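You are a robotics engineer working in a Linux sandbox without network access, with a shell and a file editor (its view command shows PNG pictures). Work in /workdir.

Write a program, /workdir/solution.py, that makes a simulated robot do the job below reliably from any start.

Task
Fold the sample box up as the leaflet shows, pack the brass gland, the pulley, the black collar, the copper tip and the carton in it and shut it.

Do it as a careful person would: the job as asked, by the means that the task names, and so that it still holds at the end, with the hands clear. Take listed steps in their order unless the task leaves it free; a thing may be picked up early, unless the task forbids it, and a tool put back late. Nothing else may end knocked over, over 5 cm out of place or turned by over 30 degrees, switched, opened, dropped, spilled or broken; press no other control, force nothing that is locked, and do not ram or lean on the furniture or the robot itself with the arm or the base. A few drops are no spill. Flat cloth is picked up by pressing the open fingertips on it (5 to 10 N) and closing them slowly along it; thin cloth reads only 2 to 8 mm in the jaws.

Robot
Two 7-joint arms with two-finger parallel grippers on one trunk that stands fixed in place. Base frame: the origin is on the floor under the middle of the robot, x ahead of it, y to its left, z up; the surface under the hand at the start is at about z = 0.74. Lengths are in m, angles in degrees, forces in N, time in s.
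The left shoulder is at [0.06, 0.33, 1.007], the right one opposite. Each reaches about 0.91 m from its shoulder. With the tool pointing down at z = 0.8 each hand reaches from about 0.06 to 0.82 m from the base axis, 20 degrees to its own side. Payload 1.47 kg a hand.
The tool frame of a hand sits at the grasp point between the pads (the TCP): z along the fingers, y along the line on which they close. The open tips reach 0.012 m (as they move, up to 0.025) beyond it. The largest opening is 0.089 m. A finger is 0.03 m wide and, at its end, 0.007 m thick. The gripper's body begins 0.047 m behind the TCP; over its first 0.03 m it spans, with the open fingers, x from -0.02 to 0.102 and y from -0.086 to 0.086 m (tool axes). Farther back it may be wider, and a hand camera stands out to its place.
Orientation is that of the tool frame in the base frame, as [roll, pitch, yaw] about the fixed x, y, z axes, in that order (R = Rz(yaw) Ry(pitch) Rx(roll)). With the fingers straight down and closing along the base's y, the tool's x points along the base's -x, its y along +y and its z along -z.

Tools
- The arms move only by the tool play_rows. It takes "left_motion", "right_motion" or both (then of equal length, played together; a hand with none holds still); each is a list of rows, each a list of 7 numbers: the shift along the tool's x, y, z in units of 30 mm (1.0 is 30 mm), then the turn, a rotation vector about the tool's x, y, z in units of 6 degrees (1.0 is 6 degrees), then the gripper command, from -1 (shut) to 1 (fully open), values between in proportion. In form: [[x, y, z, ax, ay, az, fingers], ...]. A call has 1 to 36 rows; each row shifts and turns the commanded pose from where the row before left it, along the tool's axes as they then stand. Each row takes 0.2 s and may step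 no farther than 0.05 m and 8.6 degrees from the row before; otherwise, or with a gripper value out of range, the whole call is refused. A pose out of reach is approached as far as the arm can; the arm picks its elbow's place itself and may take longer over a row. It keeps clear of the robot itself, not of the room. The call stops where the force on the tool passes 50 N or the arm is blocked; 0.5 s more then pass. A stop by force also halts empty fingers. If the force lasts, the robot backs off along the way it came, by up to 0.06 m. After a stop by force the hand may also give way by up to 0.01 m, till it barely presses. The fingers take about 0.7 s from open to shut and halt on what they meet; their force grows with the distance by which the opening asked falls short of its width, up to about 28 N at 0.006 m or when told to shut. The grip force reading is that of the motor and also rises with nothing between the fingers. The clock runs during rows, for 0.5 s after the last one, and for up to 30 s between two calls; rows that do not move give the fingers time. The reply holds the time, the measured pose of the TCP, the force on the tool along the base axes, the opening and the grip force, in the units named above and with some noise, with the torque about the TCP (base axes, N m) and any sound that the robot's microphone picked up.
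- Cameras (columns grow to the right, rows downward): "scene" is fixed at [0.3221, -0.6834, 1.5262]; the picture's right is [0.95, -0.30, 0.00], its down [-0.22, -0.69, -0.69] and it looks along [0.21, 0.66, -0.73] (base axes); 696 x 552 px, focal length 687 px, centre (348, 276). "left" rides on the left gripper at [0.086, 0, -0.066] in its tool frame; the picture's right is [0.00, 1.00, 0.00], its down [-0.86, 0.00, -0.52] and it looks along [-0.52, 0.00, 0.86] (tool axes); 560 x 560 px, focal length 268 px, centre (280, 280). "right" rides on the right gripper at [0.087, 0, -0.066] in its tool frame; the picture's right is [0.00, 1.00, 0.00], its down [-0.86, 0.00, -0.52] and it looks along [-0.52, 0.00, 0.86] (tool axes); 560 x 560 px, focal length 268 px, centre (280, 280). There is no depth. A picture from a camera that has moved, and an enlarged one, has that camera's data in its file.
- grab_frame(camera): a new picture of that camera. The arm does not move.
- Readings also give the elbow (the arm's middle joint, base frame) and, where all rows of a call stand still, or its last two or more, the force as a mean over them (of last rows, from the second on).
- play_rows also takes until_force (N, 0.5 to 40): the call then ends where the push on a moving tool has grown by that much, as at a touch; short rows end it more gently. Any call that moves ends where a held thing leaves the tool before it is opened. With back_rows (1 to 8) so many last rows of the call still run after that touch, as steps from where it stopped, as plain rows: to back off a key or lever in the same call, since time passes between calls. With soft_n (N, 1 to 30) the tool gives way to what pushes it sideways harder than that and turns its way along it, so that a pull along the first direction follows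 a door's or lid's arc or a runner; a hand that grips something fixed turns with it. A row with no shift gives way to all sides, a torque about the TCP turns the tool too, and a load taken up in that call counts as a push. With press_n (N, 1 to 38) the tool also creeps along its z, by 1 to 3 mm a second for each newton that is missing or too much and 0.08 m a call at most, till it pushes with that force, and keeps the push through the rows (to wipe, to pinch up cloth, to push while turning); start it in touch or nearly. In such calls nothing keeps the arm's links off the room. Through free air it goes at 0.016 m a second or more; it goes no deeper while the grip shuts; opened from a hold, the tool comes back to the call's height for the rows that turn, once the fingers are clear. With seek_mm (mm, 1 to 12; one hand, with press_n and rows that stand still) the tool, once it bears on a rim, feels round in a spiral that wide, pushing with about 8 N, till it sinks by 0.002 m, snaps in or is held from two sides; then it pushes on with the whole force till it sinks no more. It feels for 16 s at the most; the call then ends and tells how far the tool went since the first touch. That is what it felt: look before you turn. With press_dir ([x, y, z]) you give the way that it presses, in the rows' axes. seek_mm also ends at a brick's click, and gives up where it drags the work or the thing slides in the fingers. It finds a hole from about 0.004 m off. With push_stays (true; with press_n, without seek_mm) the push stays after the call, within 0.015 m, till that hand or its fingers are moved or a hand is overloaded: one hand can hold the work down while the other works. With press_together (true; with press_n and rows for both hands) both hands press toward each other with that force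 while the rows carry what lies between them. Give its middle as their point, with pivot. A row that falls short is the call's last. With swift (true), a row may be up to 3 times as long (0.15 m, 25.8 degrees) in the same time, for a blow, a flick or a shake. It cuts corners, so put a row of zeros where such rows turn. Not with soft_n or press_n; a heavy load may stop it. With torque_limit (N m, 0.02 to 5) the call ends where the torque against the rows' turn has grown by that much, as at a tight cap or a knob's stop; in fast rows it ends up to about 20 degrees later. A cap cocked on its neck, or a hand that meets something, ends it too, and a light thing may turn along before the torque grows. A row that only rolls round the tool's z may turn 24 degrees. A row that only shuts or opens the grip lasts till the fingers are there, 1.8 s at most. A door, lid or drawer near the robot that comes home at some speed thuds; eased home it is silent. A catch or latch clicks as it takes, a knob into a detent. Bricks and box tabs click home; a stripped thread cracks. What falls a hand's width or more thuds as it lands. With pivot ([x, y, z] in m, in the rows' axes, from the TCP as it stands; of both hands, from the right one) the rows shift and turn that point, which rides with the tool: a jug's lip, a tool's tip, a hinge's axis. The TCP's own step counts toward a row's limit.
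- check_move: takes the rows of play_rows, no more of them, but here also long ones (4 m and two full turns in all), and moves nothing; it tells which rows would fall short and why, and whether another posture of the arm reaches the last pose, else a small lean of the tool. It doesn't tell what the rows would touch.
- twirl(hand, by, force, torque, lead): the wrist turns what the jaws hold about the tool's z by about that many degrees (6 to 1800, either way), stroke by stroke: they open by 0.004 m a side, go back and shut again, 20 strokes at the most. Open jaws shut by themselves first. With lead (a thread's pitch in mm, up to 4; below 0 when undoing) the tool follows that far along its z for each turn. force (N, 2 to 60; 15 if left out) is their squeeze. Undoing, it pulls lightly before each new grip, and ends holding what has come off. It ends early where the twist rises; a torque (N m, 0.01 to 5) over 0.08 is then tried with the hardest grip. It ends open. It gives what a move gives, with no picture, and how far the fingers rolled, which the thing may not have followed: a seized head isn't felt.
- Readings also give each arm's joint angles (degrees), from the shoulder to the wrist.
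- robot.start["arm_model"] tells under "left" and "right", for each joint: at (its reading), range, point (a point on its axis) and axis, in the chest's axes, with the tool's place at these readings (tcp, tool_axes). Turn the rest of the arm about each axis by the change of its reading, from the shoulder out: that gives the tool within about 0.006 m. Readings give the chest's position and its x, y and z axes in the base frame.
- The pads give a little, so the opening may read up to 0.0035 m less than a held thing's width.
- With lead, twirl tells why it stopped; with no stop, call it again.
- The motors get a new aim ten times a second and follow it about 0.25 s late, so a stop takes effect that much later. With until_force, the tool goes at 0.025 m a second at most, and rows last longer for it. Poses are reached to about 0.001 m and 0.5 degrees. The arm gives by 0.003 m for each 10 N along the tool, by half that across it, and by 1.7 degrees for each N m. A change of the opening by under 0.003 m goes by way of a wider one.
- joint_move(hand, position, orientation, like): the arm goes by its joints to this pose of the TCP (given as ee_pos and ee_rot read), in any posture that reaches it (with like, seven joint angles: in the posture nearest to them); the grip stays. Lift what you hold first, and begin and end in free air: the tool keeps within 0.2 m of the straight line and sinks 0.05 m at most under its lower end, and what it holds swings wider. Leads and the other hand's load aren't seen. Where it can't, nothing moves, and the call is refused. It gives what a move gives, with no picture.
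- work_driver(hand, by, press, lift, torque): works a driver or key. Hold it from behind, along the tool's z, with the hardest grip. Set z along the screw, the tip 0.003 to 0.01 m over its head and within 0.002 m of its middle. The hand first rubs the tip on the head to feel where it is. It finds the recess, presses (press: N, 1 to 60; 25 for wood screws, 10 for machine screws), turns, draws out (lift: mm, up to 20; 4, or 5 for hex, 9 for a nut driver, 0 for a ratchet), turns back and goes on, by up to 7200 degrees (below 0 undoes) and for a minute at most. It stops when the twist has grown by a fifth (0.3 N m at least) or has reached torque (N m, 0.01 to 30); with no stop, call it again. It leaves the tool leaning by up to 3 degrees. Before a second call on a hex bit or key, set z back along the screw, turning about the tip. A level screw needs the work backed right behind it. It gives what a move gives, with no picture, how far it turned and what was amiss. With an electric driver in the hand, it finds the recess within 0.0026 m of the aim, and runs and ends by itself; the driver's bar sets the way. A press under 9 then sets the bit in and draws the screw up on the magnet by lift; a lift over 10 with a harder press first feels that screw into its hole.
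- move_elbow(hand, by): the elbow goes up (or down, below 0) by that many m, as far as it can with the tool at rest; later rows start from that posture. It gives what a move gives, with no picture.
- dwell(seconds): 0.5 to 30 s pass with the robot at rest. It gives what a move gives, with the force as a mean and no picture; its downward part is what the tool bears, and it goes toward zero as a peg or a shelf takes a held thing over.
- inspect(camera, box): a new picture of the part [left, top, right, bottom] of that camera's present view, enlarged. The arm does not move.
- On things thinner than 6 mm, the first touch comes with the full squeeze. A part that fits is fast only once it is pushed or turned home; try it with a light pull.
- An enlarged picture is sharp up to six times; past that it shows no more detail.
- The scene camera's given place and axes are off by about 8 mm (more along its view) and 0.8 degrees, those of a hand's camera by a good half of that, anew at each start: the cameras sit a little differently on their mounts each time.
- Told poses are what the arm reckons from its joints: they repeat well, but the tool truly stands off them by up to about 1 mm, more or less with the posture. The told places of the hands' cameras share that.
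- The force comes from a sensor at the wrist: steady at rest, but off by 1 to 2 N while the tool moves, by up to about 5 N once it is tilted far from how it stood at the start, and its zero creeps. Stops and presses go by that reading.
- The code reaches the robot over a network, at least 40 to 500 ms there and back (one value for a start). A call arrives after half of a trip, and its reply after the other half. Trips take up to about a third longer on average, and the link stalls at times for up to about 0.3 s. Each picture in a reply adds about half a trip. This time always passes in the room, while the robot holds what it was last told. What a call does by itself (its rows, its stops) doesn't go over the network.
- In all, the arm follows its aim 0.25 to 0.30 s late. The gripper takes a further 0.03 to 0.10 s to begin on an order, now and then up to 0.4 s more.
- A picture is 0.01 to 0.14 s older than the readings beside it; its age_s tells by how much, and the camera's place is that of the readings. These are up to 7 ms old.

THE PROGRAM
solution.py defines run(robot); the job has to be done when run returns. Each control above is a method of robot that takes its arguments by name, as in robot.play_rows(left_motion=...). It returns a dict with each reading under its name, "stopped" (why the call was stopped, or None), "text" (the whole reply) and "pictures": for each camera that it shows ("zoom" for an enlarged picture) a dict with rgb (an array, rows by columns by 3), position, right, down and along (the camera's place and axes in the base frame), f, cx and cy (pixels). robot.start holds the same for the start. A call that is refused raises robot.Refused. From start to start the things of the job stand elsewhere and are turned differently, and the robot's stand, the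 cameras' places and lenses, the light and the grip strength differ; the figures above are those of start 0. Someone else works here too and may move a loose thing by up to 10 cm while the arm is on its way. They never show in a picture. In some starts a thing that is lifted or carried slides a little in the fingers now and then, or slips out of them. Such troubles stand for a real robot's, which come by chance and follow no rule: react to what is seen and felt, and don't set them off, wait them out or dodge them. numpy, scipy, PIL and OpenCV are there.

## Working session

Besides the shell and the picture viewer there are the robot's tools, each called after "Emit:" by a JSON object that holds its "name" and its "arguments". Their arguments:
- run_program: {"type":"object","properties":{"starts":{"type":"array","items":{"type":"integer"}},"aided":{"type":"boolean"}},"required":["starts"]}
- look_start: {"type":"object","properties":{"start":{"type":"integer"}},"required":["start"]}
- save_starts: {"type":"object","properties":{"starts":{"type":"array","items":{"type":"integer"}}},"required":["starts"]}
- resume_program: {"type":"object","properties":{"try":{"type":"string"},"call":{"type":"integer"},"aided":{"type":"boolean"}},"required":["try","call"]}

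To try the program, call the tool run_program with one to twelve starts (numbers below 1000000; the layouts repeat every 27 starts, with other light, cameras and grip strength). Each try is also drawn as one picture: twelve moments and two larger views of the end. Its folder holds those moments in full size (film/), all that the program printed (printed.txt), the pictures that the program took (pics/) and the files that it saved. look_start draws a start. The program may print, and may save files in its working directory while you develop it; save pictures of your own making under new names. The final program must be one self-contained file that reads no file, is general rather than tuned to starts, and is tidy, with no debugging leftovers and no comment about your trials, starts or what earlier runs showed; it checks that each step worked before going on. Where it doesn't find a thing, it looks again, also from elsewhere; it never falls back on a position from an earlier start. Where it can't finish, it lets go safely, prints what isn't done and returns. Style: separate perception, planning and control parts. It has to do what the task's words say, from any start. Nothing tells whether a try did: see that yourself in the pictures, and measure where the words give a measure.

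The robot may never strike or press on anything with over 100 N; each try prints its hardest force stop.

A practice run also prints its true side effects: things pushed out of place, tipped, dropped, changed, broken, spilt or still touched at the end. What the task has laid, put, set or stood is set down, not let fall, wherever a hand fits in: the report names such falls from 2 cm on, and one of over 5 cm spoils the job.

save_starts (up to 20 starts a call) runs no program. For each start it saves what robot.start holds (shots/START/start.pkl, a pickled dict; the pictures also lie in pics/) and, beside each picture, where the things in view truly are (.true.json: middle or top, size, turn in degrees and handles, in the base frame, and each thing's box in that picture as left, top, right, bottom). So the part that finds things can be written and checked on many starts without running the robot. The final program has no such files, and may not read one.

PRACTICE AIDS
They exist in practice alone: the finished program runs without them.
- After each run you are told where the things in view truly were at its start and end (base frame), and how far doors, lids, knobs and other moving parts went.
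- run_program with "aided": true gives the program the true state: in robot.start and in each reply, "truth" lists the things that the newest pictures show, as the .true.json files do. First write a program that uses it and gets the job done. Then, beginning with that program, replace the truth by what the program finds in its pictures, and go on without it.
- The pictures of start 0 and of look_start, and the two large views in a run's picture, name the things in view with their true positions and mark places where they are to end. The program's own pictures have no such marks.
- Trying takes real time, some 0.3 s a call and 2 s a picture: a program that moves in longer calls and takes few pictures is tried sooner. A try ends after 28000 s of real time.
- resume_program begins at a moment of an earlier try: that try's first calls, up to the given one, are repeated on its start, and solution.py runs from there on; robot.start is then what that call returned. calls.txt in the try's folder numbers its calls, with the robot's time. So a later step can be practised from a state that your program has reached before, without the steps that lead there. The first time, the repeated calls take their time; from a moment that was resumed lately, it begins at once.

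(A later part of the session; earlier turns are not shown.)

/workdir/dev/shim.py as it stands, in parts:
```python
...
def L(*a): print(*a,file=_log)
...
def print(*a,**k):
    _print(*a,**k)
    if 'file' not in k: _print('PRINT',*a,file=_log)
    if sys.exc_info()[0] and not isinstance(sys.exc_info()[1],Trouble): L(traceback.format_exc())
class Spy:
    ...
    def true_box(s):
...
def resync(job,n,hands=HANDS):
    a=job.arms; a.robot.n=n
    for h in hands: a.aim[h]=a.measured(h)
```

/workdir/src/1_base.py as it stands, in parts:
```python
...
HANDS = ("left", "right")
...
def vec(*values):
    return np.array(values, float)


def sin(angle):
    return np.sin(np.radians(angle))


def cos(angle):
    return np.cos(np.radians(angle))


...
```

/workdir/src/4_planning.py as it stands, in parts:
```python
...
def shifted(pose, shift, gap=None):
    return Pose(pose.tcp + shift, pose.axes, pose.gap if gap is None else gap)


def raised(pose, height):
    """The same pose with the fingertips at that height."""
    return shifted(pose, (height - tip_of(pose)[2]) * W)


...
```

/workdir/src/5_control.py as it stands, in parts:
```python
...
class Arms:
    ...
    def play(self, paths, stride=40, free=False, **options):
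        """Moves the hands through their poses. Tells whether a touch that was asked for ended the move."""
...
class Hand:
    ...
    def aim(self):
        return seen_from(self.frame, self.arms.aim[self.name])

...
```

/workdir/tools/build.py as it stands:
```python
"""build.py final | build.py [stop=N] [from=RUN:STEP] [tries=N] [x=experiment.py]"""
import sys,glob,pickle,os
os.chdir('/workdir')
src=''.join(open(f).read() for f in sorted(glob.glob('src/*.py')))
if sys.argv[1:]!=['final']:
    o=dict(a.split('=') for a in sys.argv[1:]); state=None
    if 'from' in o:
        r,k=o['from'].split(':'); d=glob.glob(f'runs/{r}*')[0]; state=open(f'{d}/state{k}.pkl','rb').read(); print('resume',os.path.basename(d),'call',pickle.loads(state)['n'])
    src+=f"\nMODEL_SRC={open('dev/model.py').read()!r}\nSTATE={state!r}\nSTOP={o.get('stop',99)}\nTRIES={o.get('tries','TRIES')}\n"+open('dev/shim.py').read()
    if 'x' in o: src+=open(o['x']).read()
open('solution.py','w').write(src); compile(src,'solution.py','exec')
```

Emit:
{"name": "resume_program", "arguments": {"try": "090_start15", "call": 45, "aided": true}}

```text
start 15: the program ran to its end; ended at 176 s after 54 calls; force stops 1, the hardest at 50 N; side effects: none; picture: runs/091_start15/film.png
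truly, at the start (base frame, m): sample box middle [0.569, -0.081, 0.741], turned -68.0 degrees; brass gland middle [0.564, 0.169, 0.753], turned 125.0 degrees; sample box inside top [0.571, -0.08, 0.743], turned -68.0 degrees; pulley middle [0.579, 0.268, 0.75], turned -42.0 degrees; black collar middle [0.738, 0.188, 0.749], turned -22.0 degrees; copper tip middle [0.72, -0.325, 0.755], turned 10.0 degrees; carton middle [0.613, -0.263, 0.751], turned -141.0 degrees; sample box inner wall middle [0.436, -0.134, 0.741], turned to 0.0 degrees (shut 90.0, open 0.0); sample box wall top middle [0.46, -0.124, 0.741], turned to -0.0 degrees (shut 90.0, open 0.0); sample box front wall middle [0.484, -0.115, 0.741], turned to -0.0 degrees (shut 90.0, open 0.0); sample box right front ear middle [0.522, -0.217, 0.741], turned to -0.0 degrees (shut 90.0, open 0.0); sample box left front ear middle [0.441, -0.015, 0.741], turned to -0.0 degrees (shut 90.0, open 0.0); sample box right side middle [0.61, -0.182, 0.741], turned to 0.0 degrees (shut 90.0, open 0.0); sample box left side middle [0.529, 0.021, 0.741], turned to 0.0 degrees (shut 90.0, open 0.0); sample box left back ear middle [0.613, 0.054, 0.741], turned to 0.0 degrees (shut 90.0, open 0.0); sample box back wall middle [0.654, -0.047, 0.741], turned to -0.0 degrees (shut 90.0, open 0.0)
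truly, at the end (base frame, m): sample box middle [0.603, -0.094, 0.742], turned -67.0 degrees; brass gland middle [0.476, 0.256, 0.753], turned 124.0 degrees; sample box inside top [0.605, -0.093, 0.743], turned -67.0 degrees; pulley middle [0.579, 0.268, 0.75], turned -42.0 degrees; black collar middle [0.656, 0.336, 0.749], turned -22.0 degrees; copper tip middle [0.72, -0.325, 0.755], turned 10.0 degrees; carton middle [0.613, -0.263, 0.751], turned -141.0 degrees; sample box left side middle [0.561, 0.007, 0.742], turned to -0.0 degrees (shut 90.0, open 0.0); sample box right front ear middle [0.559, -0.231, 0.742], turned to 0.1 degrees (shut 90.0, open 0.0); sample box front wall middle [0.519, -0.13, 0.742], turned to -0.0 degrees (shut 90.0, open 0.0); sample box right side middle [0.646, -0.194, 0.742], turned to 0.1 degrees (shut 90.0, open 0.0); sample box wall top middle [0.495, -0.14, 0.742], turned to 0.4 degrees (shut 90.0, open 0.0); sample box left back ear middle [0.645, 0.042, 0.742], turned to 0.9 degrees (shut 90.0, open 0.0); sample box left front ear middle [0.474, -0.03, 0.742], turned to 0.7 degrees (shut 90.0, open 0.0); sample box inner wall middle [0.471, -0.15, 0.742], turned to -0.0 degrees (shut 90.0, open 0.0); sample box back wall middle [0.688, -0.058, 0.742], turned to 0.0 degrees (shut 90.0, open 0.0)
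truly, parts that move: sample box inner wall turns from 90 (shut) to 0 (open) degrees: 0 at the start, 0 to 0 on the way, -0 at the end; sample box wall top turns from 90 (shut) to 0 (open) degrees: -0 at the start, -0 to 0.4 on the way, 0.4 at the end; sample box front wall turns from 90 (shut) to 0 (open) degrees: -0 at the start, -0 to 0.2 on the way, -0 at the end; sample box right front ear turns from 90 (shut) to 0 (open) degrees: -0 at the start, -0 to 0.4 on the way, 0.1 at the end; sample box left front ear turns from 90 (shut) to 0 (open) degrees: -0 at the start, -0 to 0.7 on the way, 0.7 at the end; sample box right side turns from 90 (shut) to 0 (open) degrees: 0 at the start, -0.1 to 0.1 on the way, 0.1 at the end; sample box left side turns from 90 (shut) to 0 (open) degrees: 0 at the start, -0.2 to 0 on the way, -0 at the end; sample box left back ear turns from 90 (shut) to 0 (open) degrees: 0 at the start, 0 to 0.9 on the way, 0.9 at the end
```

```bash
cd /workdir; grep -v "g0.0 R([0-9,-]*)g0.0    box" runs/091*/log.txt | cut -c1-170 | head -80
```

```text
## press (0, 60)
46 88s L(567,31,3)g0.0 F(-7,4,18) R(572,-195,3)g0.0 F(-6,-1,18) J[-120,-42,130,112,44,47,-25]  P18  box(1,-0;0.1)  
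   aim [np.float64(-7.4), np.float64(-7.6)]
47 91s L(570,84,2)g0.0 F(-1,-5,19) R(575,-142,3)g0.0 F(-0,-10,18)  P18  box(23,44;-0.3)  
## press (0, -60)
50 95s L(567,92,2)g0.0 F(-7,4,18) R(571,-135,3)g0.0 F(-6,-2,18)  P18  box(25,47;-0.1)  
   aim [np.float64(-7.8), np.float64(-7.4)]
51 98s L(572,36,3)g0.0 F(1,7,18) R(575,-189,3)g0.0 F(1,5,19)  P18  box(8,-5;-0.7)  
## press (-50, 0)
54 102s L(566,31,3)g0.0 F(-7,5,19) R(572,-195,2)g0.0 F(-6,-1,18)  P18  box(7,-7;-0.4)  
   aim [np.float64(-7.5), np.float64(-7.4)]
55 105s L(526,31,3)g0.0 F(8,2,20) R(529,-196,3)g0.0 F(7,-2,18)  P18  box(-31,8;-0.8)  
## press (50, 0)
58 110s L(516,31,3)g0.0 F(-6,5,18) R(521,-195,2)g0.0 F(-6,-1,18)  P18  box(-35,9;-0.8)  
   aim [np.float64(-7.4), np.float64(-7.2)]
59 113s L(566,29,3)g0.0 F(-7,2,18) R(572,-196,3)g0.0 F(-4,-2,16)  P18  box(12,-12;-0.5)  
## press (0, 60)
62 117s L(567,31,3)g0.0 F(-5,4,18) R(571,-195,3)g0.0 F(-6,-1,18)  P18  box(13,-12;-0.5)  
   aim [np.float64(-7.1), np.float64(-7.1)]
63 120s L(570,82,3)g0.0 F(0,-7,18) R(574,-139,3)g0.0 F(-1,-6,16)  P18  box(33,30;-0.1)  
## press (0, -60)
66 124s L(567,92,3)g0.0 F(-8,4,18) R(571,-134,3)g0.0 F(-4,-2,17)  P18  box(34,36;-0.1)  
   aim [np.float64(-7.6), np.float64(-6.8)]
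67 127s L(572,35,3)g0.0 F(-0,8,18) R(574,-189,3)g0.0 F(-1,6,19)  P18  box(22,-9;0.2)  
## plain (0, 60)
70 131s L(567,31,3)g0.0 F(-6,5,18) R(571,-195,3)g0.0 F(-6,-0,18)  P18  box(20,-12;0.4)  
   aim [np.float64(-7.0), np.float64(-7.2)]
   MOVED sample box [ 2. 20.  0.] tilt 0
71 133s L(569,53,3)g0.0 F(-1,-6,14) R(574,-170,3)g0.0 F(-1,-5,15)    box(30,6;0.9)  
   MOVED sample box [ 1. 26.  0.] tilt 0
72 135s L(569,83,3)g0.0 F(-0,-6,14) R(574,-140,3)g0.0 F(-1,-5,15)    box(40,30;0.9)  
## plain (0, -60)
75 139s L(567,92,3)g0.0 F(-7,4,18) R(572,-136,3)g0.0 F(-6,-2,18)  P18  box(42,32;0.9)  
   aim [np.float64(-7.3), np.float64(-7.2)]
   MOVED sample box [  3. -22.   0.] tilt 0
76 141s L(571,66,3)g0.0 F(-0,7,16) R(574,-161,3)g0.0 F(0,4,16)    box(37,10;0.6)  
   MOVED sample box [  1. -27.   0.] tilt 0
77 143s L(571,36,3)g0.0 F(1,6,15) R(574,-191,3)g0.0 F(-1,5,16)    box(28,-15;0.8)  
## plain (-50, 0)
80 147s L(567,32,2)g0.0 F(-6,4,18) R(571,-196,3)g0.0 F(-6,-1,17)  P18  box(27,-17;1.3)  
   aim [np.float64(-7.3), np.float64(-6.6)]
   MOVED sample box [-18.   0.   0.] tilt 0
81 149s L(548,31,3)g0.0 F(6,0,13) R(551,-195,3)g0.0 F(5,-0,14)    box(10,-10;1.2)  
   MOVED sample box [-24.   1.   0.] tilt 0
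82 151s L(523,31,3)g0.0 F(5,1,14) R(527,-195,3)g0.0 F(5,-1,17)    box(-12,-0;1.7)  
## plain (50, 0)
85 155s L(516,32,3)g0.0 F(-6,5,18) R(521,-196,3)g0.0 F(-6,-2,17)  P18  box(-14,-0;1.9)  
   aim [np.float64(-7.4), np.float64(-6.7)]
   MOVED sample box [23. -2.  0.] tilt 0
86 157s L(540,29,3)g0.0 F(-7,2,17) R(546,-196,3)g0.0 F(-5,-1,16)    box(7,-11;1.3)  
   MOVED sample box [18. -2.  1.] tilt 0
87 158s L(557,29,3)g0.0 F(0,1,2) R(562,-196,3)g0.0 stopped in row 5 (right hand): the force on the tool passed its limit at 50 N (the reading   box(23,-19;0.5)  
time_s: 158.2
left_ee_pos: [0.5567, 0.029, 0.7675]
left_ee_rot: [179.6, 0.0, 10.9]
left_ft_force: [0.2, 0.5, 1.2]
left_torque: [0.03, 0.03, 0.0]
left_finger_gap: 0.0
left_gripper_force: 22.1
left_joint angles: [29.5, 36.0, 1.9, 101.4, -1.2, 42.4, 42.8]
left_elbow: [0.246, 0.223, 1.213]
right_ee_pos: [0.5619, -0.1959, 0.7675]
right_ee_rot: [-179.9, 0.0, 11.2]
right_ft_force: [0.7, -0.6, 0.1]
right_torque: [0.08, 0.08, 0.0]
right_finger_gap: 0.0
right_gripper_force: 22.4
right_joint angles: [-112.3, -45.9, 121.9, 113.5, 51.5, 51.4, -29.8]
right_elbow: [0.1881, -0.1341, 1.191]
left joints allow a turn about the tool's z of: [250.0, -160.0]
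right joints allow a turn about the tool's z of: [210.0, -170.0]
chest position: [0.0002, 0.0, 1.0069]
chest axes: [[1.0, 0.0, -0.0001], [0.0, 1.0, 0.0], [0.0001, 0.0, 1.0]]
stops so far: 1, the hardest at 50 N
stopped in row 5 (right hand): the force on 
## plain (0, 60)
90 162s L(557,28,2)g0.0 F(-7,5,19) R(563,-196,3)g0.0 F(-6,-0,17)  P18  box(24,-20;0.5)  
   aim [np.float64(-7.9), np.float64(-6.5)]
   MOVED sample box [ 2. 21.  0.] tilt 0
91 164s L(559,50,3)g0.0 F(0,-6,13) R(565,-170,3)g0.0 F(-2,-4,15)    box(33,-1;0.9)  
```

```bash
cd /workdir; cat > dev/x8.py <<'E'
def experiment(job):
    a=job.arms; resync(job,45); a.force_zero={h:np.zeros(3) for h in HANDS}
    base={h:a.aim[h] for h in HANDS}; n={}
    for k in range(44):
        F=(18,8)[k//2%2]; P=dict(press_n=F,press_dir=[0,0,1]); sg=(1,-1)[k%2]
        try:
            a.play({h:[a.aim[h]]*4 for h in HANDS},**P)
            a.play({h:[shifted(a.aim[h],(34-34*cos(t),sg*34*sin(t),0)) for t in range(10,361,10)] for h in HANDS},7,**P)
            n.setdefault(F,[]).append(0)
        except Trouble as t: n.setdefault(F,[]).append(1); L('STOP',F,t,re.findall('stops so far.*',a.reply['text']))
        a.play({h:[raised(a.aim[h],752)] for h in HANDS})
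        tb=a.robot.true_box(); d=vec(*(vec(568,-81)-tb.xy),0)
        a.play({h:[raised(shifted(base[h],-d),746)] for h in HANDS},45,True)
        if np.linalg.norm(d)>25:
            a.play({h:[a.aim[h]]*4 for h in HANDS},**P); 
            try: a.play({h:[shifted(a.aim[h],d)] for h in HANDS},6,**P)
            except Trouble as t: L('STOP2',F,t)
            a.play({h:[raised(a.aim[h],752)] for h in HANDS}); a.play({h:[base[h]] for h in HANDS},45,True)
    print(n)
E
python3 tools/build.py from=090_start15:1 x=dev/x8.py
```

```text
resume 090_start15 call 14
```

Emit:
{"name": "resume_program", "arguments": {"try": "090_start15", "call": 45, "aided": true}}

```text
start 15: the program ran to its end; ended at 621 s after 236 calls; force stops 16, the hardest at 50 N; side effects: none; picture: runs/092_start15/film.png
truly, at the start (base frame, m): sample box middle [0.569, -0.081, 0.741], turned -68.0 degrees; brass gland middle [0.564, 0.169, 0.753], turned 125.0 degrees; sample box inside top [0.571, -0.08, 0.743], turned -68.0 degrees; pulley middle [0.579, 0.268, 0.75], turned -42.0 degrees; black collar middle [0.738, 0.188, 0.749], turned -22.0 degrees; copper tip middle [0.72, -0.325, 0.755], turned 10.0 degrees; carton middle [0.613, -0.263, 0.751], turned -141.0 degrees; sample box inner wall middle [0.436, -0.134, 0.741], turned to 0.0 degrees (shut 90.0, open 0.0); sample box wall top middle [0.46, -0.124, 0.741], turned to -0.0 degrees (shut 90.0, open 0.0); sample box front wall middle [0.484, -0.115, 0.741], turned to -0.0 degrees (shut 90.0, open 0.0); sample box right front ear middle [0.522, -0.217, 0.741], turned to -0.0 degrees (shut 90.0, open 0.0); sample box left front ear middle [0.441, -0.015, 0.741], turned to -0.0 degrees (shut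 90.0, open 0.0); sample box right side middle [0.61, -0.182, 0.741], turned to 0.0 degrees (shut 90.0, open 0.0); sample box left side middle [0.529, 0.021, 0.741], turned to 0.0 degrees (shut 90.0, open 0.0); sample box left back ear middle [0.613, 0.054, 0.741], turned to 0.0 degrees (shut 90.0, open 0.0); sample box back wall middle [0.654, -0.047, 0.741], turned to -0.0 degrees (shut 90.0, open 0.0)
truly, at the end (base frame, m): sample box middle [0.585, -0.091, 0.741], turned -82.0 degrees; sample box inside top [0.587, -0.09, 0.743], turned -82.0 degrees; black collar middle [0.656, 0.336, 0.749], turned -22.0 degrees; copper tip middle [0.72, -0.325, 0.755], turned 10.0 degrees; carton middle [0.594, -0.304, 0.751], turned -129.0 degrees; sample box left side middle [0.57, 0.017, 0.741], turned to -0.0 degrees (shut 90.0, open 0.0); sample box right side middle [0.601, -0.199, 0.742], turned to 0.0 degrees (shut 90.0, open 0.0); sample box left back ear middle [0.66, 0.03, 0.742], turned to 1.1 degrees (shut 90.0, open 0.0); sample box right front ear middle [0.507, -0.212, 0.742], turned to 1.0 degrees (shut 90.0, open 0.0); sample box right back ear middle [0.691, -0.186, 0.742], turned to 1.1 degrees (shut 90.0, open 0.0); sample box left front ear middle [0.477, 0.004, 0.742], turned to 1.3 degrees (shut 90.0, open 0.0); sample box back wall middle [0.676, -0.078, 0.742], turned to 0.0 degrees (shut 90.0, open 0.0); sample box front wall middle [0.494, -0.104, 0.742], turned to 0.1 degrees (shut 90.0, open 0.0); sample box wall top middle [0.469, -0.107, 0.742], turned to -0.0 degrees (shut 90.0, open 0.0); sample box left lid wing middle [0.75, 0.033, 0.742], turned to 0.1 degrees (shut 90.0, open 0.0); sample box inner wall middle [0.444, -0.111, 0.742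], turned to -0.0 degrees (shut 90.0, open 0.0)
truly, parts that move: sample box inner wall turns from 90 (shut) to 0 (open) degrees: 0 at the start, 0 to 0 on the way, -0 at the end; sample box wall top turns from 90 (shut) to 0 (open) degrees: -0 at the start, -0 to -0 on the way, -0 at the end; sample box front wall turns from 90 (shut) to 0 (open) degrees: -0 at the start, -0 to 0.8 on the way, 0.1 at the end; sample box right front ear turns from 90 (shut) to 0 (open) degrees: -0 at the start, -0 to 1.4 on the way, 1 at the end; sample box left front ear turns from 90 (shut) to 0 (open) degrees: -0 at the start, -0 to 1.4 on the way, 1.3 at the end; sample box right side turns from 90 (shut) to 0 (open) degrees: 0 at the start, -0.1 to 0 on the way, 0 at the end; sample box left side turns from 90 (shut) to 0 (open) degrees: 0 at the start, -0.1 to 0 on the way, -0 at the end; sample box left back ear turns from 90 (shut) to 0 (open) degrees: 0 at the start, 0 to 1.4 on the way, 1.1 at the end
{18: [0, 0, 1, 1, 1, 0, 0, 1, 0, 1, 1, 1, 1, 1, 1, 0, 1, 1, 1, 1, 1, 0], 8: [0, 0, 0, 0, 0, 0, 0, 1, 0, 0, 0, 0, 0, 0, 0, 0, 0, 0, 0, 0, 0, 0]}
```

```bash
cd /workdir; grep -B1 STOP runs/092*/log.txt | cut -c1-190 | head -50; grep -E "P(8|18) " runs/092*/log.txt | head -10 | cut -c1-150
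```

```text
63 136s L(606,49,3)g0.0 R(612,-175,3)g0.0 F(0,0,2) stopped in row 9 (left hand): the force on the tool passed its limit at 50 N (the readings P18  box(44,2;0.2)  
STOP 18 stopped in row 9 (left hand): the force on the tool passed its limit at 50 N (the readings are from after the stop); the commanded pose is now the measured one ['stops so far: 1, the
--
71 149s L(623,-2,3)g0.0 F(0,1,2) R(628,-224,3)g0.0 stopped in row 15 (right hand): the force on the tool passed its limit at 50 N (the readin P18  box(47,-48;-0.1)  
STOP 18 stopped in row 15 (right hand): the force on the tool passed its limit at 50 N (the readings are from after the stop); the commanded pose is now the measured one ['stops so far: 2, t
--
87 185s L(625,52,3)g0.0 F(-0,0,2) R(631,-171,3)g0.0 stopped in row 13 (left hand): the force on the tool passed its limit at 50 N (the reading P18  box(63,-3;-1.3)  
STOP 18 stopped in row 13 (left hand): the force on the tool passed its limit at 50 N (the readings are from after the stop); the commanded pose is now the measured one ['stops so far: 3, th
--
111 245s L(603,-3,3)g0.0 R(606,-228,3)g0.0 F(-0,-0,2) stopped in row 7 (right hand): the force on the tool passed its limit at 50 N (the reading P18  box(21,-45;-3.3)  
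STOP 18 stopped in row 7 (right hand): the force on the tool passed its limit at 50 N (the readings are from after the stop); the commanded pose is now the measured one ['stops so far: 4, th
--
123 267s L(576,22,3)g0.0 R(582,-203,3)g0.0 stopped in row 2 (right hand): the force on the tool passed its limit at 50 N (the reading P8  box(7,-13;-3.8)  
STOP 8 stopped in row 2 (right hand): the force on the tool passed its limit at 50 N (the readings are from after the stop); the commanded pose is now the measured one ['stops so far: 5, the
--
131 283s L(589,6,3)g0.0 R(594,-218,3)g0.0 stopped in row 5 (right hand): the force on the tool passed its limit at 50 N (the reading P18  box(12,-32;-3.8)  
STOP 18 stopped in row 5 (right hand): the force on the tool passed its limit at 50 N (the readings are from after the stop); the commanded pose is now the measured one ['stops so far: 6, th
--
147 319s L(643,42,3)g0.0 F(-1,1,2) R(646,-181,3)g0.0 F(-1,-1,2) stopped in row 17 (right hand): the force on the tool passed its limit at 50 N (the readin P18  box(73,-18;-4.6)  
STOP 18 stopped in row 17 (right hand): the force on the tool passed its limit at 50 N (the readings are from after the stop); the commanded pose is now the measured one ['stops so far: 7, t
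--
155 331s L(577,12,3)g0.0 R(581,-213,3)g0.0 F(-1,-0,2) stopped in row 6 (right hand): the force on the tool passed its limit at 50 N (the reading P18  box(8,-26;-5.3)  
STOP 18 stopped in row 6 (right hand): the force on the tool passed its limit at 50 N (the readings are from after the stop); the commanded pose is now the measured one ['stops so far: 8, th
--
171 369s L(652,27,3)g0.0 R(656,-194,3)g0.0 F(-0,-0,2) stopped in row 20 (right hand): the force on the tool passed its limit at 50 N (the readin P18  box(75,-34;-6.6)  
STOP 18 stopped in row 20 (right hand): the force on the tool passed its limit at 50 N (the readings are from after the stop); the commanded pose is now the measured one ['stops so far: 9, t
--
179 383s L(579,10,3)g0.0 R(583,-215,3)g0.0 stopped in row 7 (right hand): the force on the tool passed its limit at 50 N (the reading P18  box(9,-28;-6.8)  
STOP 18 stopped in row 7 (right hand): the force on the tool passed its limit at 50 N (the readings are from after the stop); the commanded pose is now the measured one ['stops so far: 10, t
--
195 421s L(642,44,3)g0.0 R(647,-179,3)g0.0 F(-1,-1,2) stopped in row 16 (right hand): the force on the tool passed its limit at 50 N (the readin P18  box(73,-17;-7.9)  
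STOP 18 stopped in row 16 (right hand): the force on the tool passed its limit at 50 N (the readings are from after the stop); the commanded pose is now the measured one ['stops so far: 11, 
--
215 470s L(660,32,3)g0.0 F(-0,-1,2) R(665,-191,3)g0.0 F(0,-0,2) stopped in row 19 (right hand): the force on the tool passed its limit at 50 N (the readin P18  box(85,-33;-9.5)  
STOP 18 stopped in row 19 (right hand): the force on the tool passed its limit at 50 N (the readings are from after the stop); the commanded pose is now the measured one ['stops so far: 12, 
--
223 485s L(619,-1,3)g0.0 F(0,1,3) R(625,-225,3)g0.0 F(-1,0,2) stopped in row 14 (right hand): the force on the tool passed its limit at 50 N (the readin P18  box(42,-51;-10.1)  
STOP 18 stopped in row 14 (right hand): the force on the tool passed its limit at 50 N (the readings are from after the stop); the commanded pose is now the measured one ['stops so far: 13, 
--
239 520s L(607,46,3)g0.0 F(-1,2,3) R(614,-176,3)g0.0 F(-3,1,9) stopped in row 9 (right hand): the force on the tool passed its limit at 50 N (the reading P18  box(44,-1;-11.8)  
STOP 18 stopped in row 9 (right hand): the force on the tool passed its limit at 50 N (the readings are from after the stop); the commanded pose is now the measured one ['stops so far: 14, t
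--
247 537s L(629,47,3)g0.0 F(-1,1,2) R(636,-176,3)g0.0 F(-2,0,3) stopped in row 24 (right hand): the force on the tool passed its limit at 50 N (the readin P18  box(68,-11;-12.2)  
STOP 18 stopped in row 24 (right hand): the force on the tool passed its limit at 50 N (the readings are from after the stop); the commanded pose is now the measured one ['stops so far: 15, 
--
263 578s L(595,2,3)g0.0 R(600,-223,3)g0.0 F(-1,-0,2) stopped in row 35 (right hand): the force on the tool passed its limit at 50 N (the readin P18  box(15,-36;-13.6)  
STOP 18 stopped in row 35 (right hand): the force on the tool passed its limit at 50 N (the readings are from after the stop); the commanded pose is now the measured one ['stops so far: 16, 
46 88s L(567,31,3)g0.0 F(-8,4,20) R(572,-195,3)g0.0 F(-6,-2,18) J[-120,-42,130,112,44,47,-25]  P18  box(1,-0;0.1)  
47 96s L(571,23,2)g0.0 F(2,-7,19) R(576,-201,3)g0.0 F(1,-8,19)  P18  box(4,-10;0.1)  
50 99s L(571,29,2)g0.0 F(-7,5,19) R(576,-196,2)g0.0 F(-7,-1,18)  P18  box(4,-4;0.2)  
51 107s L(578,34,3)g0.0 F(2,8,20) R(581,-189,3)g0.0 F(1,7,19)  P18  box(11,-3;-0.5)  
54 111s L(574,27,3)g0.0 F(-3,2,9) R(579,-198,3)g0.0 F(-3,-0,9)  P8  box(6,-6;-0.1)  
55 118s L(573,23,3)g0.0 F(1,-2,8) R(581,-202,3)g0.0 F(0,-3,8)  P8  box(9,-12;0.3)  
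58 122s L(579,24,3)g0.0 F(-3,2,9) R(585,-202,3)g0.0 F(-2,-0,9)  P8  box(9,-11;0.3)  
59 130s L(580,27,3)g0.0 F(0,3,10) R(585,-198,3)g0.0 F(0,3,8)  P8  box(13,-12;-0.7)  
62 134s L(583,24,3)g0.0 F(-7,5,18) R(589,-204,3)g0.0 F(-6,-1,18)  P18  box(13,-13;-0.4)  
63 136s L(606,49,3)g0.0 R(612,-175,3)g0.0 F(0,0,2) stopped in row 9 (left hand): the force on the tool passed its limit at 50 N (the readings P18  box
```

```bash
cd /workdir && ls && wc -l src/* && cat src/6_job.py
```

```text
dev
keep
pics
runs
shots
solution.py
src
start0
tools
   90 src/1_base.py
   95 src/2_models.py
  329 src/3_perception.py
  530 src/4_planning.py
  274 src/5_control.py
  563 src/6_job.py
 1881 total
# ======================================================================================================
# The job
# ======================================================================================================

TRIES = 5
LOOKS = 4
STROKES = 8
CARRY_HEIGHT = 58
LOCKED = 82
SHUT = 176


class Scene:
    """What is known of the table, the box and the parts, and the looks that keep it up to date."""

    def __init__(self, arms):
        self.arms = arms
        self.eyes = {hand: Eye() for hand in HANDS}
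        self.table = self.box = None
        self.folds, self.parts = {}, {}
        self.springy = set()

    def view(self, hand):
        screens = [solid @ pose.axes.T + pose.tcp
                   for pose in map(self.arms.measured, HANDS) for solid in gripper_solids(pose.gap)]
        return View(self.arms.picture(hand), self.eyes[hand], screens)

    def views_from(self, frame, pose_of):
        self.arms.travel(frame, **{hand: [pose_of(hand)] for hand in HANDS})
        return [self.view(hand) for hand in HANDS]

    def overview(self, aside=0):
        """Six views from high above the table."""
        self.arms.travel(ROOM, **{hand: [raised(Hand(self.arms, hand, ROOM).aim, 320)] for hand in HANDS})
        return [view for x, camera in ((550, U), (550, -U), (340, -U)) for view in self.views_from(
            ROOM, lambda hand: Pose(vec(x, (225 + aside) * SIGN[hand], 340), tool_axes(camera), 89))]

    def survey(self, aside):
        views = self.overview(aside)
        for eye in self.eyes.values():
            eye.learn_colours([view for view in views if view.eye is eye])
        rough = search_box(views, {})
        if rough is None:
            raise Trouble("the blank is not seen")
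        self.box, fit = calibrate(views, rough, 4)
        self.table = find_table(views, self.box)
        if fit.agreement < 0.5 or self.table is None:
            raise Trouble("the blank and the table are not seen clearly")
        self.parts = {}
        for name in PARTS:
            self.spot(name, views)
        for name in PARTS:
            if name not in self.parts:
                self.search(name)

    def calibrate_closely(self, lookout):
        views = [view for inward in (False, True)
                 for view in self.views_from(self.box, partial(watch_pose, lookout=lookout._replace(inward=inward)))]
        self.locate_box(views)
        self.box, _ = calibrate(views, self.box, 2)

    def watch(self, lookout, creases=()):
        """Looks at the box from both sides: where it is, and how far these creases are folded."""
        for _ in range(2):
            believed = self.box
            self.locate_box(self.views_from(believed, partial(watch_pose, lookout=lookout)), creases)
            if np.linalg.norm(self.box.xy - believed.xy) < 15:
                return

    def locate_box(self, views, creases=()):
        """Fits the box where it was. If that fits badly, it is searched for, in the end from high above."""
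        def sighted(rough):
            return sight_box(views, rough, self.folds, self.springy, creases)
        yaws = self.box.yaw + (np.arange(-45, 46, 3) if self.folds else np.arange(0, 360, 3))
        best = sighted(self.box)
        if best.agreement < 0.72:
            best = max(best, sighted(search_box(views, self.folds, yaws)), key=lambda sighting: sighting.agreement)
        if best.agreement < 0.5:
            views = self.overview()
            best = sighted(search_box(views, self.folds, yaws))
        if best.agreement < 0.5:
            raise Trouble("the box is not found")
        self.box = best.place
        self.folds.update(best.angles)

    def solids(self, without):
        """Everything on the table that a hand has to keep clear of."""
        return (standing_solids(self.table) + [self.box.to_base(solid) for solid in joined(box_solids(self.folds))]
                + self.other_parts(without))

    def other_parts(self, name):
        return [solid for other, place in self.parts.items() if other != name
                for solid in part_solids(other, place, self.floor(place))]

    def floor(self, place):
        """The height of what a part at this place stands on."""
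        point = self.box.to_local(place.to_base(np.zeros(3)))
        flat = [solid for solid in joined(box_solids(self.folds)) if solid[:, 2].max() < 2 * CARD]
        return CARD if clearance(point, flat) <= 0 else 0.0

    def spot(self, name, views, near=None):
        """Finds a part in these views, anywhere on the table or near a place."""
        grid = Grid.around(near.xy, 150) if near else Grid(150, 1000, -800, 800)
        others = [part_solids(other, place)[0] for other, place in self.parts.items() if other != name]
        place = search_part(views, name, grid, self.table, others)
        if place is None:
            return False
        view = min(views, key=lambda view: np.linalg.norm(view.position[:2] - place.xy))
        fitted, fit = fit_part(view, name, place, self.floor(place))
        self.parts[name] = fitted if fit.count > 8 and fit.agreement > 0.3 else place
        return True

    def search(self, name):
        """Looks for a part all over the table."""
        if not any(self.spot(name, self.overview(aside)) for aside in (0, 150, -60)):
            raise Trouble(f"the {name} is not found")

    def holds(self, name):
        return lies_in_box(name, self.parts[name], self.box)


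class Job:
    def __init__(self, robot):
        self.arms = Arms(robot)
        self.scene = Scene(self.arms)
        self.stations = self.station = None
        self.packed = set()

    def steps(self):
        """The leaflet's steps in its order, with the packing before its last one."""
        steps = [("find the blank and the parts", self.survey), ("make room to fold", self.make_room)]
        steps += [(f"fold the {hand} side up", partial(self.fold_side, hand)) for hand in HANDS]
        steps += [(f"fold the {hand} ears in", partial(self.fold_ears, hand)) for hand in HANDS[::-1]]
        steps += [("raise the front wall", self.raise_front), ("lock the front wall", self.lock_front),
                  ("pull the box nearer", partial(self.drag_to, 1)), ("fold the back wall", self.fold_back)]
        steps += [(f"fold the {hand} wing", partial(self.fold_wing, hand)) for hand in HANDS]
        steps += [("fold the flap", self.fold_flap), ("set the box ready for packing", partial(self.drag_to, 2))]
        steps += [(f"pack the {name}", partial(self.pack, name)) for name in SLOTS]
        return steps + [("shut the lid", self.shut_lid)]

    def carry_out(self, title, step):
        """Runs a step until its own checks pass. Tells whether they did."""
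        for _ in range(TRIES):
            try:
                self.unwind()
                step()
                return True
            except Exception as trouble:
                print(f"{title}: {trouble}")
                self.recover()
        return False

    def recover(self):
        """Lets go, takes the hands clear and looks at the box again."""
        try:
            self.let_go()
            if self.station:
                self.watch(*self.scene.springy)
        except Exception as trouble:
            print(f"while taking the hands clear: {trouble}")

    def let_go(self):
        for hand in self.hands(ROOM):
            if self.arms.carrying and hand.aim.gap == 0 and hand.pose.gap > 20:
                hand.feel((3 - tip_of(hand.aim)[2]) * W, 3)
                self.arms.carrying = None
            if hand.aim.gap == 0 and hand.pose.gap > 1.5:
                hand.grip(hand.pose.gap + 14)
            hand.rise(TRAVEL_HEIGHT)
        self.arms.carrying = None

    def unwind(self):
        for hand in filter(self.arms.is_wound, HANDS):
            self.spread()
            self.arms.unwind(hand)

    def leave(self):
        self.let_go()
        self.spread()
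        self.arms.travel(ROOM, **{hand: [rest_pose(hand)] for hand in HANDS})

    def hands(self, frame=None, first="left"):
        return [Hand(self.arms, name, frame or self.scene.box) for name in (first, OTHER[first])]

    def spread(self):
        """Lifts the hands and moves them apart, so that they can turn."""
        paths = {}
        for hand in self.hands(self.scene.box if self.station else ROOM):
            s, above = SIGN[hand.name], raised(hand.aim, max(tip_of(hand.aim)[2], 135))
            paths[hand.name] = [above, shifted(above, s * V * max(130 - s * above.tcp[1], 0))]
        self.arms.travel(hand.frame, **paths)

    def watch(self, *creases):
        self.spread()
        self.scene.watch(self.station.lookout, creases)

    def stand_by(self, **poses):
        """Takes each hand beside the box, high up, turned as for the pose it will go to."""
        self.arms.travel(self.scene.box, **{hand: [
            tip_pose((min(pose.tcp[0], 150), 130 * SIGN[hand], 130), pose.axes, pose.gap)]
            for hand, pose in poses.items()})

    def expect(self, crease, angle, least):
        """Looks whether a crease that was just folded has come to rest near that angle."""
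        self.scene.folds[crease] = angle
        self.scene.springy.add(crease)
        self.watch(crease)
        if self.scene.folds[crease] < least:
            raise Trouble(f"the {crease} stands at {self.scene.folds[crease]:.0f} degrees only")

    # --- getting ready ------------------------------------------------------------------------------------

    def survey(self):
        self.scene.survey(0 if self.scene.box is None else 60)
        self.stations = choose_stations(self.scene.table, self.scene.box)

    def make_room(self):
        scene, goal = self.scene, self.stations[0].place
        self.clear(work_area(self.stations) + swept_area(plan_slide(scene.box, goal, scene.table)))
        self.slide(goal)
        scene.calibrate_closely(self.stations[0].lookout)
        self.station = self.stations[0]

    def clear(self, area):
        """Puts aside the parts that stand in the area, and those that only a leaning hand reaches."""
        scene = self.scene
        while True:
            grasps = {name: self.plan_grasp(name) for name, place in scene.parts.items()}
            due = [name for name, grasp in grasps.items() if grasp.lean or clearance(
                np.vstack(part_solids(name, scene.parts[name])), area) < 0]
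            if not due:
                return
            name = max(due, key=lambda name: clearance(
                gripper_points(placed(ROOM, grasps[name].pose)), scene.solids(name)))
            self.park(name, area)

    def slide(self, goal):
        """Slides the flat blank to its place, stroke by stroke, under the shut fingertips of both hands."""
        scene = self.scene
        for _ in range(STROKES):
            self.spread()
            x, y, _ = np.clip(scene.box.to_base(56 * U), (380, -120, 0), (540, 120, 0))
            scene.locate_box(scene.views_from(
                ROOM, lambda hand: Pose(vec(x, y + 130 * SIGN[hand], 230), tool_axes(U), 88)))
            if np.linalg.norm(scene.box.xy - goal.xy) < 8 and abs(scene.box.yaw) < 3.5:
                return
            way = plan_slide(scene.box, goal, scene.table, scene.other_parts(None))
            stroke = plan_stroke(way, scene.table)
            self.arms.play({name: [raised(poses[0], TABLE_Z + h) for h in (80, 38)] for name, poses in stroke.items()},
                           45, True)
            if self.arms.play({name: [shifted(poses[0], 3 * W)] for name, poses in stroke.items()}, until_force=4):
                raise Trouble("something lies on the blank")
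            pressing = dict(press_n=18, press_dir=[0, 0, 1])
            self.arms.play({name: [self.arms.aim[name]] * 7 for name in HANDS}, **pressing)
            self.arms.play({name: [raised(pose, tip_of(self.arms.aim[name])[2]) for pose in poses]
                            for name, poses in stroke.items()}, 6, **pressing)
            self.arms.play({name: [shifted(self.arms.aim[name], 15 * W)] for name in HANDS})
            scene.box = way[len(stroke["left"]) - 1]
        raise Trouble("the blank does not follow the fingers")

    def drag_to(self, stage):
        """Moves the box to a station by its front wall, unless it stands there."""
        self.station = self.stations[stage]
        if self.at_station():
            return
        grip, hand = double_wall_grip(0, 20), self.hands()[1]
        self.arms.travel(self.scene.box, left=[shifted(watch_pose("left", Lookout(0, 140, True)), 150 * V)])
        hand.pinch(grip, 40, 3 * CARD)
        self.scene.box = hand.frame = self.station.place
        hand.move(grip, stride=20)
        hand.unpinch(40)
        self.watch()
        if not self.at_station():
            raise Trouble("the box has not come to its place")

    def at_station(self):
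        return np.linalg.norm(self.scene.box.xy - self.station.place.xy) < 12 and abs(self.scene.box.yaw) < 4

    # --- folding ------------------------------------------------------------------------------------------

    def fold_panel(self, name, hand, crease, camera, holding, limit, force, arc=()):
        """This hand folds a panel over while the other one holds the card down."""
        pusher, holder = self.hands(first=hand)
        self.stand_by(**{hand: edge_pose(crease, camera), holder.name: holding})
        pusher.travel(raised(edge_pose(crease, camera), TRAVEL_HEIGHT))
        angle = self.scene.folds.setdefault(name, 0)
        self.scene.springy.add(name)
        with holder.holding_down(holding, 28, crease.outward, arc=arc):
            pusher.fold_over(crease, camera, max(angle, 0), limit, force)

    def fold_on_lid(self, name, hand, crease, camera, holding, limit, force):
        """The raised lid is pressed flat for this. That tips the tray up, so the tray is pressed down afterwards."""
        self.drag_to(1)
        self.fold_panel(name, hand, crease, camera, holding, limit, force, lid_arc(holding))
        holder, pressing = self.hands(first=hand)[1], tray_press(holding)
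        holder.travel(raised(holder.aim, 135), raised(pressing, 135), raised(pressing, 55))
        holder.move(pressing, stride=10)

    def fold_side(self, hand):
        self.fold_panel(f"{hand} side", hand, SIDE[hand], U, floor_holder_pose(OTHER[hand]), 138, 20)
        self.scene.folds.update({f"{hand} front ear": -8, f"{hand} back ear": -8})
        self.expect(f"{hand} side", 78, 64)

    def fold_ears(self, side):
        hand, holder = self.hands(first=side)
        holding, folds = floor_holder_pose(holder.name), self.scene.folds
        self.stand_by(**{side: holding._replace(gap=48), holder.name: holding})
        with holder.holding_down(holding, 25):
            for end, ear in ((-1, f"{side} front ear"), (1, f"{side} back ear")):
                if folds[ear] < 85:
                    sweep, pinch, release = ear_poses(side, end, folds[f"{side} side"])
                    hand.travel(raised(sweep[0], 80), sweep[0])
                    hand.move(*sweep[1:], pinch)
                    hand.shut_on(2 * CARD)
                    hand.move(release[0], *release)
                    folds[ear] = 92
        self.watch()

    def raise_front(self):
        """Creases the inner wall and then, gripping it, the front wall."""
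        holder, hand = self.hands()
        folds = self.scene.folds
        self.stand_by(left=front_holder_pose(), right=edge_pose(INNER_WALL, -V))
        hand.travel(raised(edge_pose(INNER_WALL, -V), 110))
        self.scene.springy |= {"front wall", "inner wall"}
        folds.update({name: max(folds.get(name, 0), 0) for name in ("front wall", "inner wall")})
        with holder.holding_down(front_holder_pose(), 40, -U):
            if folds["inner wall"] < 15:
                hand.lift_edge(INNER_WALL, -V, folds["inner wall"])
            else:
                hand.travel(raised(shifted(inner_wall_push(24, 60), -14 * U), 80))
            hand.move(shifted(inner_wall_push(24, 60), -8 * U))
            hand.move(*[inner_wall_push(angle, 60 if angle < 60 else 50) for angle in range(24, 81, 8)])
            hand.move(*[inner_wall_grip(6, 78, gap) for gap in (40, 28, 16, 6, 0)])
            hand.shut_on(CARD)
            arc = [(6, 78), (20, 72), (40, 60), (60, 48), (74, 38), (84, 28)]
            hand.move(*[inner_wall_grip(*angles) for angles in arc + [(70, 34), (46, 38)]], stride=6)
            hand.unpinch(30, 40)
        folds.update({"wall top": 7, "inner wall": 36})
        self.expect("front wall", 36, 15)

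    def lock_front(self):
        folds = self.scene.folds
        if folds["front wall"] < LOCKED:
            self.roll_front_over()
        folds.update({"wall top": 86, "inner wall": 94, "left side": 90, "right side": 90})
        self.expect("front wall", 90, LOCKED)
        folds.update({"front wall": 90, "inner wall": 94, "left side": 90, "right side": 90})
        self.scene.springy.clear()

    def roll_front_over(self):
        """One hand holds both sides upright, the other rolls the front wall over their ears."""
        holder, hand = self.hands()
        folds, holding = self.scene.folds, [ears_press(angle) for angle in (76, 80, 85, 90)]
        tipping, rolling = roll_over_poses(hanging_low=folds["wall top"] > 15)
        self.stand_by(left=holding[0], right=tipping[0])
        hand.travel(raised(tipping[0], 110))
        holder.travel(raised(holding[0], 110), raised(holding[0], 60))
        holder.move(*holding, stride=2.5)
        self.arms.clicks = 0
        try:
            hand.travel(tipping[0])
            hand.move(*tipping[1:], stride=6)
            folds.update({"front wall": 50, "wall top": 30, "inner wall": 76})
            with suppress(OutOfReach):
                hand.move(*rolling, double_wall_grip(-15, 16), stride=2.5)
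            if not 2.5 * CARD < hand.squeeze() < 6 * CARD:
                raise Trouble("the inner wall has not come down")
            holder.move(shifted(holder.aim, 30 * W))
            holder.travel(raised(holder.aim, 85), shifted(raised(latch_pose(), 85), (90, 50, 0)))
            self.press_tabs_home()
        finally:
            hand.unpinch(76)

    def press_tabs_home(self):
        """While one hand pinches the double wall and eases off, the other presses on its top."""
        frame = self.scene.box
        outer_face = tip_of(self.hands()[1].pose, -U)[0]
        self.scene.box = Place(*frame.to_base((outer_face - DOUBLE_WALL_U + 1.5 * CARD) * U)[:2], frame.yaw)
        presser, hand = self.hands()
        for _ in range(TRIES):
            with presser.holding_down(latch_pose(), 35, height=48):
                for gap in (6, 7, 7.5, 8, 8.5, 9):
                    hand.move(*[hand.aim._replace(gap=gap)] * 4)
                    if self.arms.clicks >= 2:
                        hand.grip(13)
                        return
                    if hand.grip(0) > 4 * CARD:
                        break
        raise Trouble("the tabs do not click into their slots")

    def fold_back(self):
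        """The tray is tipped onto the back wall and back again, which leaves the wall and the lid raised."""
        self.drag_to(1)
        hand = self.hands()[0]
        self.stand_by(left=tipping_grip(0))
        hand.pinch(tipping_grip(0), 30, CARD)
        self.scene.folds.setdefault("back wall", 0)
        self.scene.springy.add("back wall")
        arc = [tipping_grip(angle) for angle in np.linspace(0, TIPPED, 8)]
        with suppress(OutOfReach):
            hand.move(*arc, stride=8)
        hand.move(*arc[-2::-1], stride=8)
        hand.unpinch()
        self.expect("back wall", 28, 18)

    def fold_wing(self, hand):
        self.fold_on_lid(f"{hand} wing", hand, WING[hand], U, lid_holder_pose(OTHER[hand]), 140, 25)
        self.expect(f"{hand} wing", 91, 82)

    def fold_flap(self):
        """The flap is creased less than the wings: its spring against the front wall will hold the lid shut."""
        self.fold_on_lid("flap", "left", FLAP, V, flap_holder_pose(), 118, 0)
        self.expect("flap", 57, 40)

    # --- moving the parts ---------------------------------------------------------------------------------

    def work_alone(self, name):
        """Gives this hand the table: the other one goes to its rest."""
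        hand, other = self.hands(ROOM, name)
        if np.linalg.norm(other.aim.tcp - rest_pose(other.name).tcp) > 10:
            other.travel(raised(other.aim, max(tip_of(other.aim)[2], TRAVEL_HEIGHT)), rest_pose(other.name))
        hand.rise(TRAVEL_HEIGHT)
        return hand

    def plan_grasp(self, name):
        place = self.scene.parts[name]
        return plan_grasp(name, place, self.scene.floor(place), self.scene.solids(name))

    def approach(self, name):
        """Looks at a part from just above until it is where it was thought to be. Gives the grasp for it."""
        scene, part = self.scene, PARTS[name]
        for _ in range(LOOKS):
            grasp, believed = self.plan_grasp(name), scene.parts[name]
            hand, pose = self.work_alone(grasp.hand), grasp.pose._replace(gap=grasp.opening)
            hand.travel(raised(pose, TRAVEL_HEIGHT), raised(pose, 75))
            if not scene.spot(name, [scene.view(hand.name)], believed):
                scene.search(name)
            found = scene.parts[name]
            roll = wrap(found.yaw - believed.yaw, part.period) if part.period else 0
            if np.linalg.norm(found.xy - believed.xy) < 6 and abs(roll) < 10:
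                return grasp._replace(
                    pose=Pose(pose.tcp + (*(found.xy - believed.xy), 0), turn(W, roll) @ pose.axes, pose.gap))
        raise Trouble(f"the {name} is not seen steadily")

    def pick(self, name, grasp):
        """Lifts a part. Gives the pose in which the hand would hold it on the table."""
        hand, pose, part = Hand(self.arms, grasp.hand, ROOM), grasp.pose, PARTS[name]
        floor = self.scene.floor(self.scene.parts[name])
        hand.move(raised(pose, 55))
        if hand.move(pose, until_force=4) and hand.pose.tcp[2] > pose.tcp[2] + 3:
            raise Trouble(f"the fingers touch something beside the {name}")
        if not part.width - 5 < hand.grip(0) < part.width + 7:
            raise Trouble(f"the {name} is not in the fingers")
        self.arms.carrying = name
        hand.move(shifted(hand.aim, (CARRY_HEIGHT - floor) * W), stride=20)
        return shifted(pose, -floor * W, 0)

    def put_down(self, hand, name, way, pose):
        """Carries the part along a way and lowers it till it stands."""
        try:
            hand.travel(*[raised(p, CARRY_HEIGHT + GRIP_HEIGHT[name])._replace(gap=0)
                          for p in [hand.aim, *way, pose]])
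            if hand.pose.gap < PARTS[name].width - 5:
                raise Slipped(f"the {name} left the fingers")
            height = np.inf
            while hand.move(shifted(pose, -5 * W, 0), until_force=2.5) and hand.pose.tcp[2] < height - 1.5:
                height = hand.pose.tcp[2]
                if height < pose.tcp[2] + 2:
                    break
        finally:
            self.scene.parts[name] = Place(*hand.frame.to_base(tip_of(hand.pose))[:2],
                                           hand.frame.yaw + lean_and_heading(hand.pose.axes)[1])
        if hand.pose.tcp[2] > pose.tcp[2] + 10:
            return False
        self.arms.carrying = None
        hand.grip(hand.pose.gap + 7)
        hand.move(shifted(hand.aim, 30 * W), stride=15)
        hand.rise(100)
        return True

    def set_aside(self, hand, name, pose, area):
        scene, start = self.scene, tip_of(pose)[:2]
        spot = parking_spot(hand, start, scene.table, area, scene.other_parts(name))
        if not self.put_down(Hand(self.arms, hand, ROOM), name, [], shifted(pose, (*(spot - start), 0))):
            raise Trouble(f"something is in the way of the {name}")

    def park(self, name, area):
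        grasp = self.approach(name)
        self.set_aside(grasp.hand, name, self.pick(name, grasp), area)

    def put_in(self, name):
        """Takes a part into the box from the side, clear of the lid. One that has slid into it is set down anew."""
        scene, grasp = self.scene, self.approach(name)
        if scene.holds(name) and grasp.room < 1:
            return
        hand, pose = Hand(self.arms, grasp.hand, scene.box), plan_packing(grasp.hand, name, scene.box,
                                                                          scene.other_parts(name))
        self.pick(name, grasp)
        if not self.put_down(hand, name, way_into_box(hand.aim, pose), pose):
            on_table = seen_from(ROOM, placed(scene.box, shifted(pose, -CARD * W)))
            self.set_aside(hand.name, name, on_table, work_area([self.station]))
            raise Trouble(f"the {name} does not go down into the box")

    def pack(self, name):
        """Packs this part, and again any earlier one that is no longer seen in the box."""
        scene, due = self.scene, list(SLOTS)[:list(SLOTS).index(name) + 1]
        for part in due:
            if part not in self.packed:
                self.put_in(part)
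                self.packed.add(part)
        self.watch()
        self.work_alone("left")
        self.arms.travel(scene.box, left=[look_in_pose()])
        view = scene.view("left")
        for part in due:
            if not scene.spot(part, [view], scene.parts[part]) or not scene.holds(part):
                self.packed.remove(part)
        if len(self.packed) < len(due):
            raise Trouble("not seen in the box: " + ", ".join(part for part in due if part not in self.packed))

    # --- shutting -----------------------------------------------------------------------------------------

    def shut_lid(self):
        self.watch()
        pusher, holder = self.hands()
        folds = self.scene.folds
        if folds["back wall"] + folds.setdefault("lid", 0) > SHUT:
            return
        back, start = folds["back wall"], min(folds["back wall"] + folds["lid"], 120)
        way = [lid_push(np.interp(angle, (start, start + 69), (back, 89)), angle) for angle in np.arange(start, 137, 5)]
        holding, backstop = side_grip(holder.name, -25, 35, U, -45), backstop_pose()
        self.stand_by(left=way[0], right=holding)
        holder.pinch(holding, 30, CARD)
        pusher.travel(raised(pusher.aim, 190), raised(shifted(way[0], 22 * U), 190), shifted(way[0], 14 * U))
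        self.scene.springy.add("lid")
        pusher.move(*way)
        holder.unpinch(20, 50)
        holder.travel(tip_pose((-40, -170, 90), tool_axes(U, -U, 20), 30), shifted(backstop, (25, -160, 45)),
                      shifted(backstop, (25, 0, 6)))
        holder.move(backstop, stride=10)
        pusher.move(*[lid_push(89, angle) for angle in (142, 148, 155)])
        for pose in tuck_poses():
            pusher.move(pose, pose)
            if np.linalg.norm(pusher.force) > 20:
                raise Trouble("the lid does not go down")
        pusher.move(shifted(pusher.aim, 15 * W), stride=8)
        pusher.rise(135)
        holder.travel(shifted(holder.aim, 25 * U), shifted(backstop, (25, -130, 45)))
        folds.update({"back wall": 88, "flap": 90, "left wing": 90, "right wing": 90})
        self.scene.springy = {"back wall"}
        self.expect("lid", 92, 0)
        if self.scene.folds["back wall"] + self.scene.folds["lid"] < SHUT:
            raise Trouble("the lid has sprung up again")


def run(robot):
    job = Job(robot)
    left_to_do = job.steps()
    while left_to_do and job.carry_out(*left_to_do[0]):
        left_to_do.pop(0)
    job.carry_out("take the hands clear", job.leave)
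    print("Not done: " + "; ".join(title for title, _ in left_to_do) if left_to_do else "The box is packed and shut.")
```

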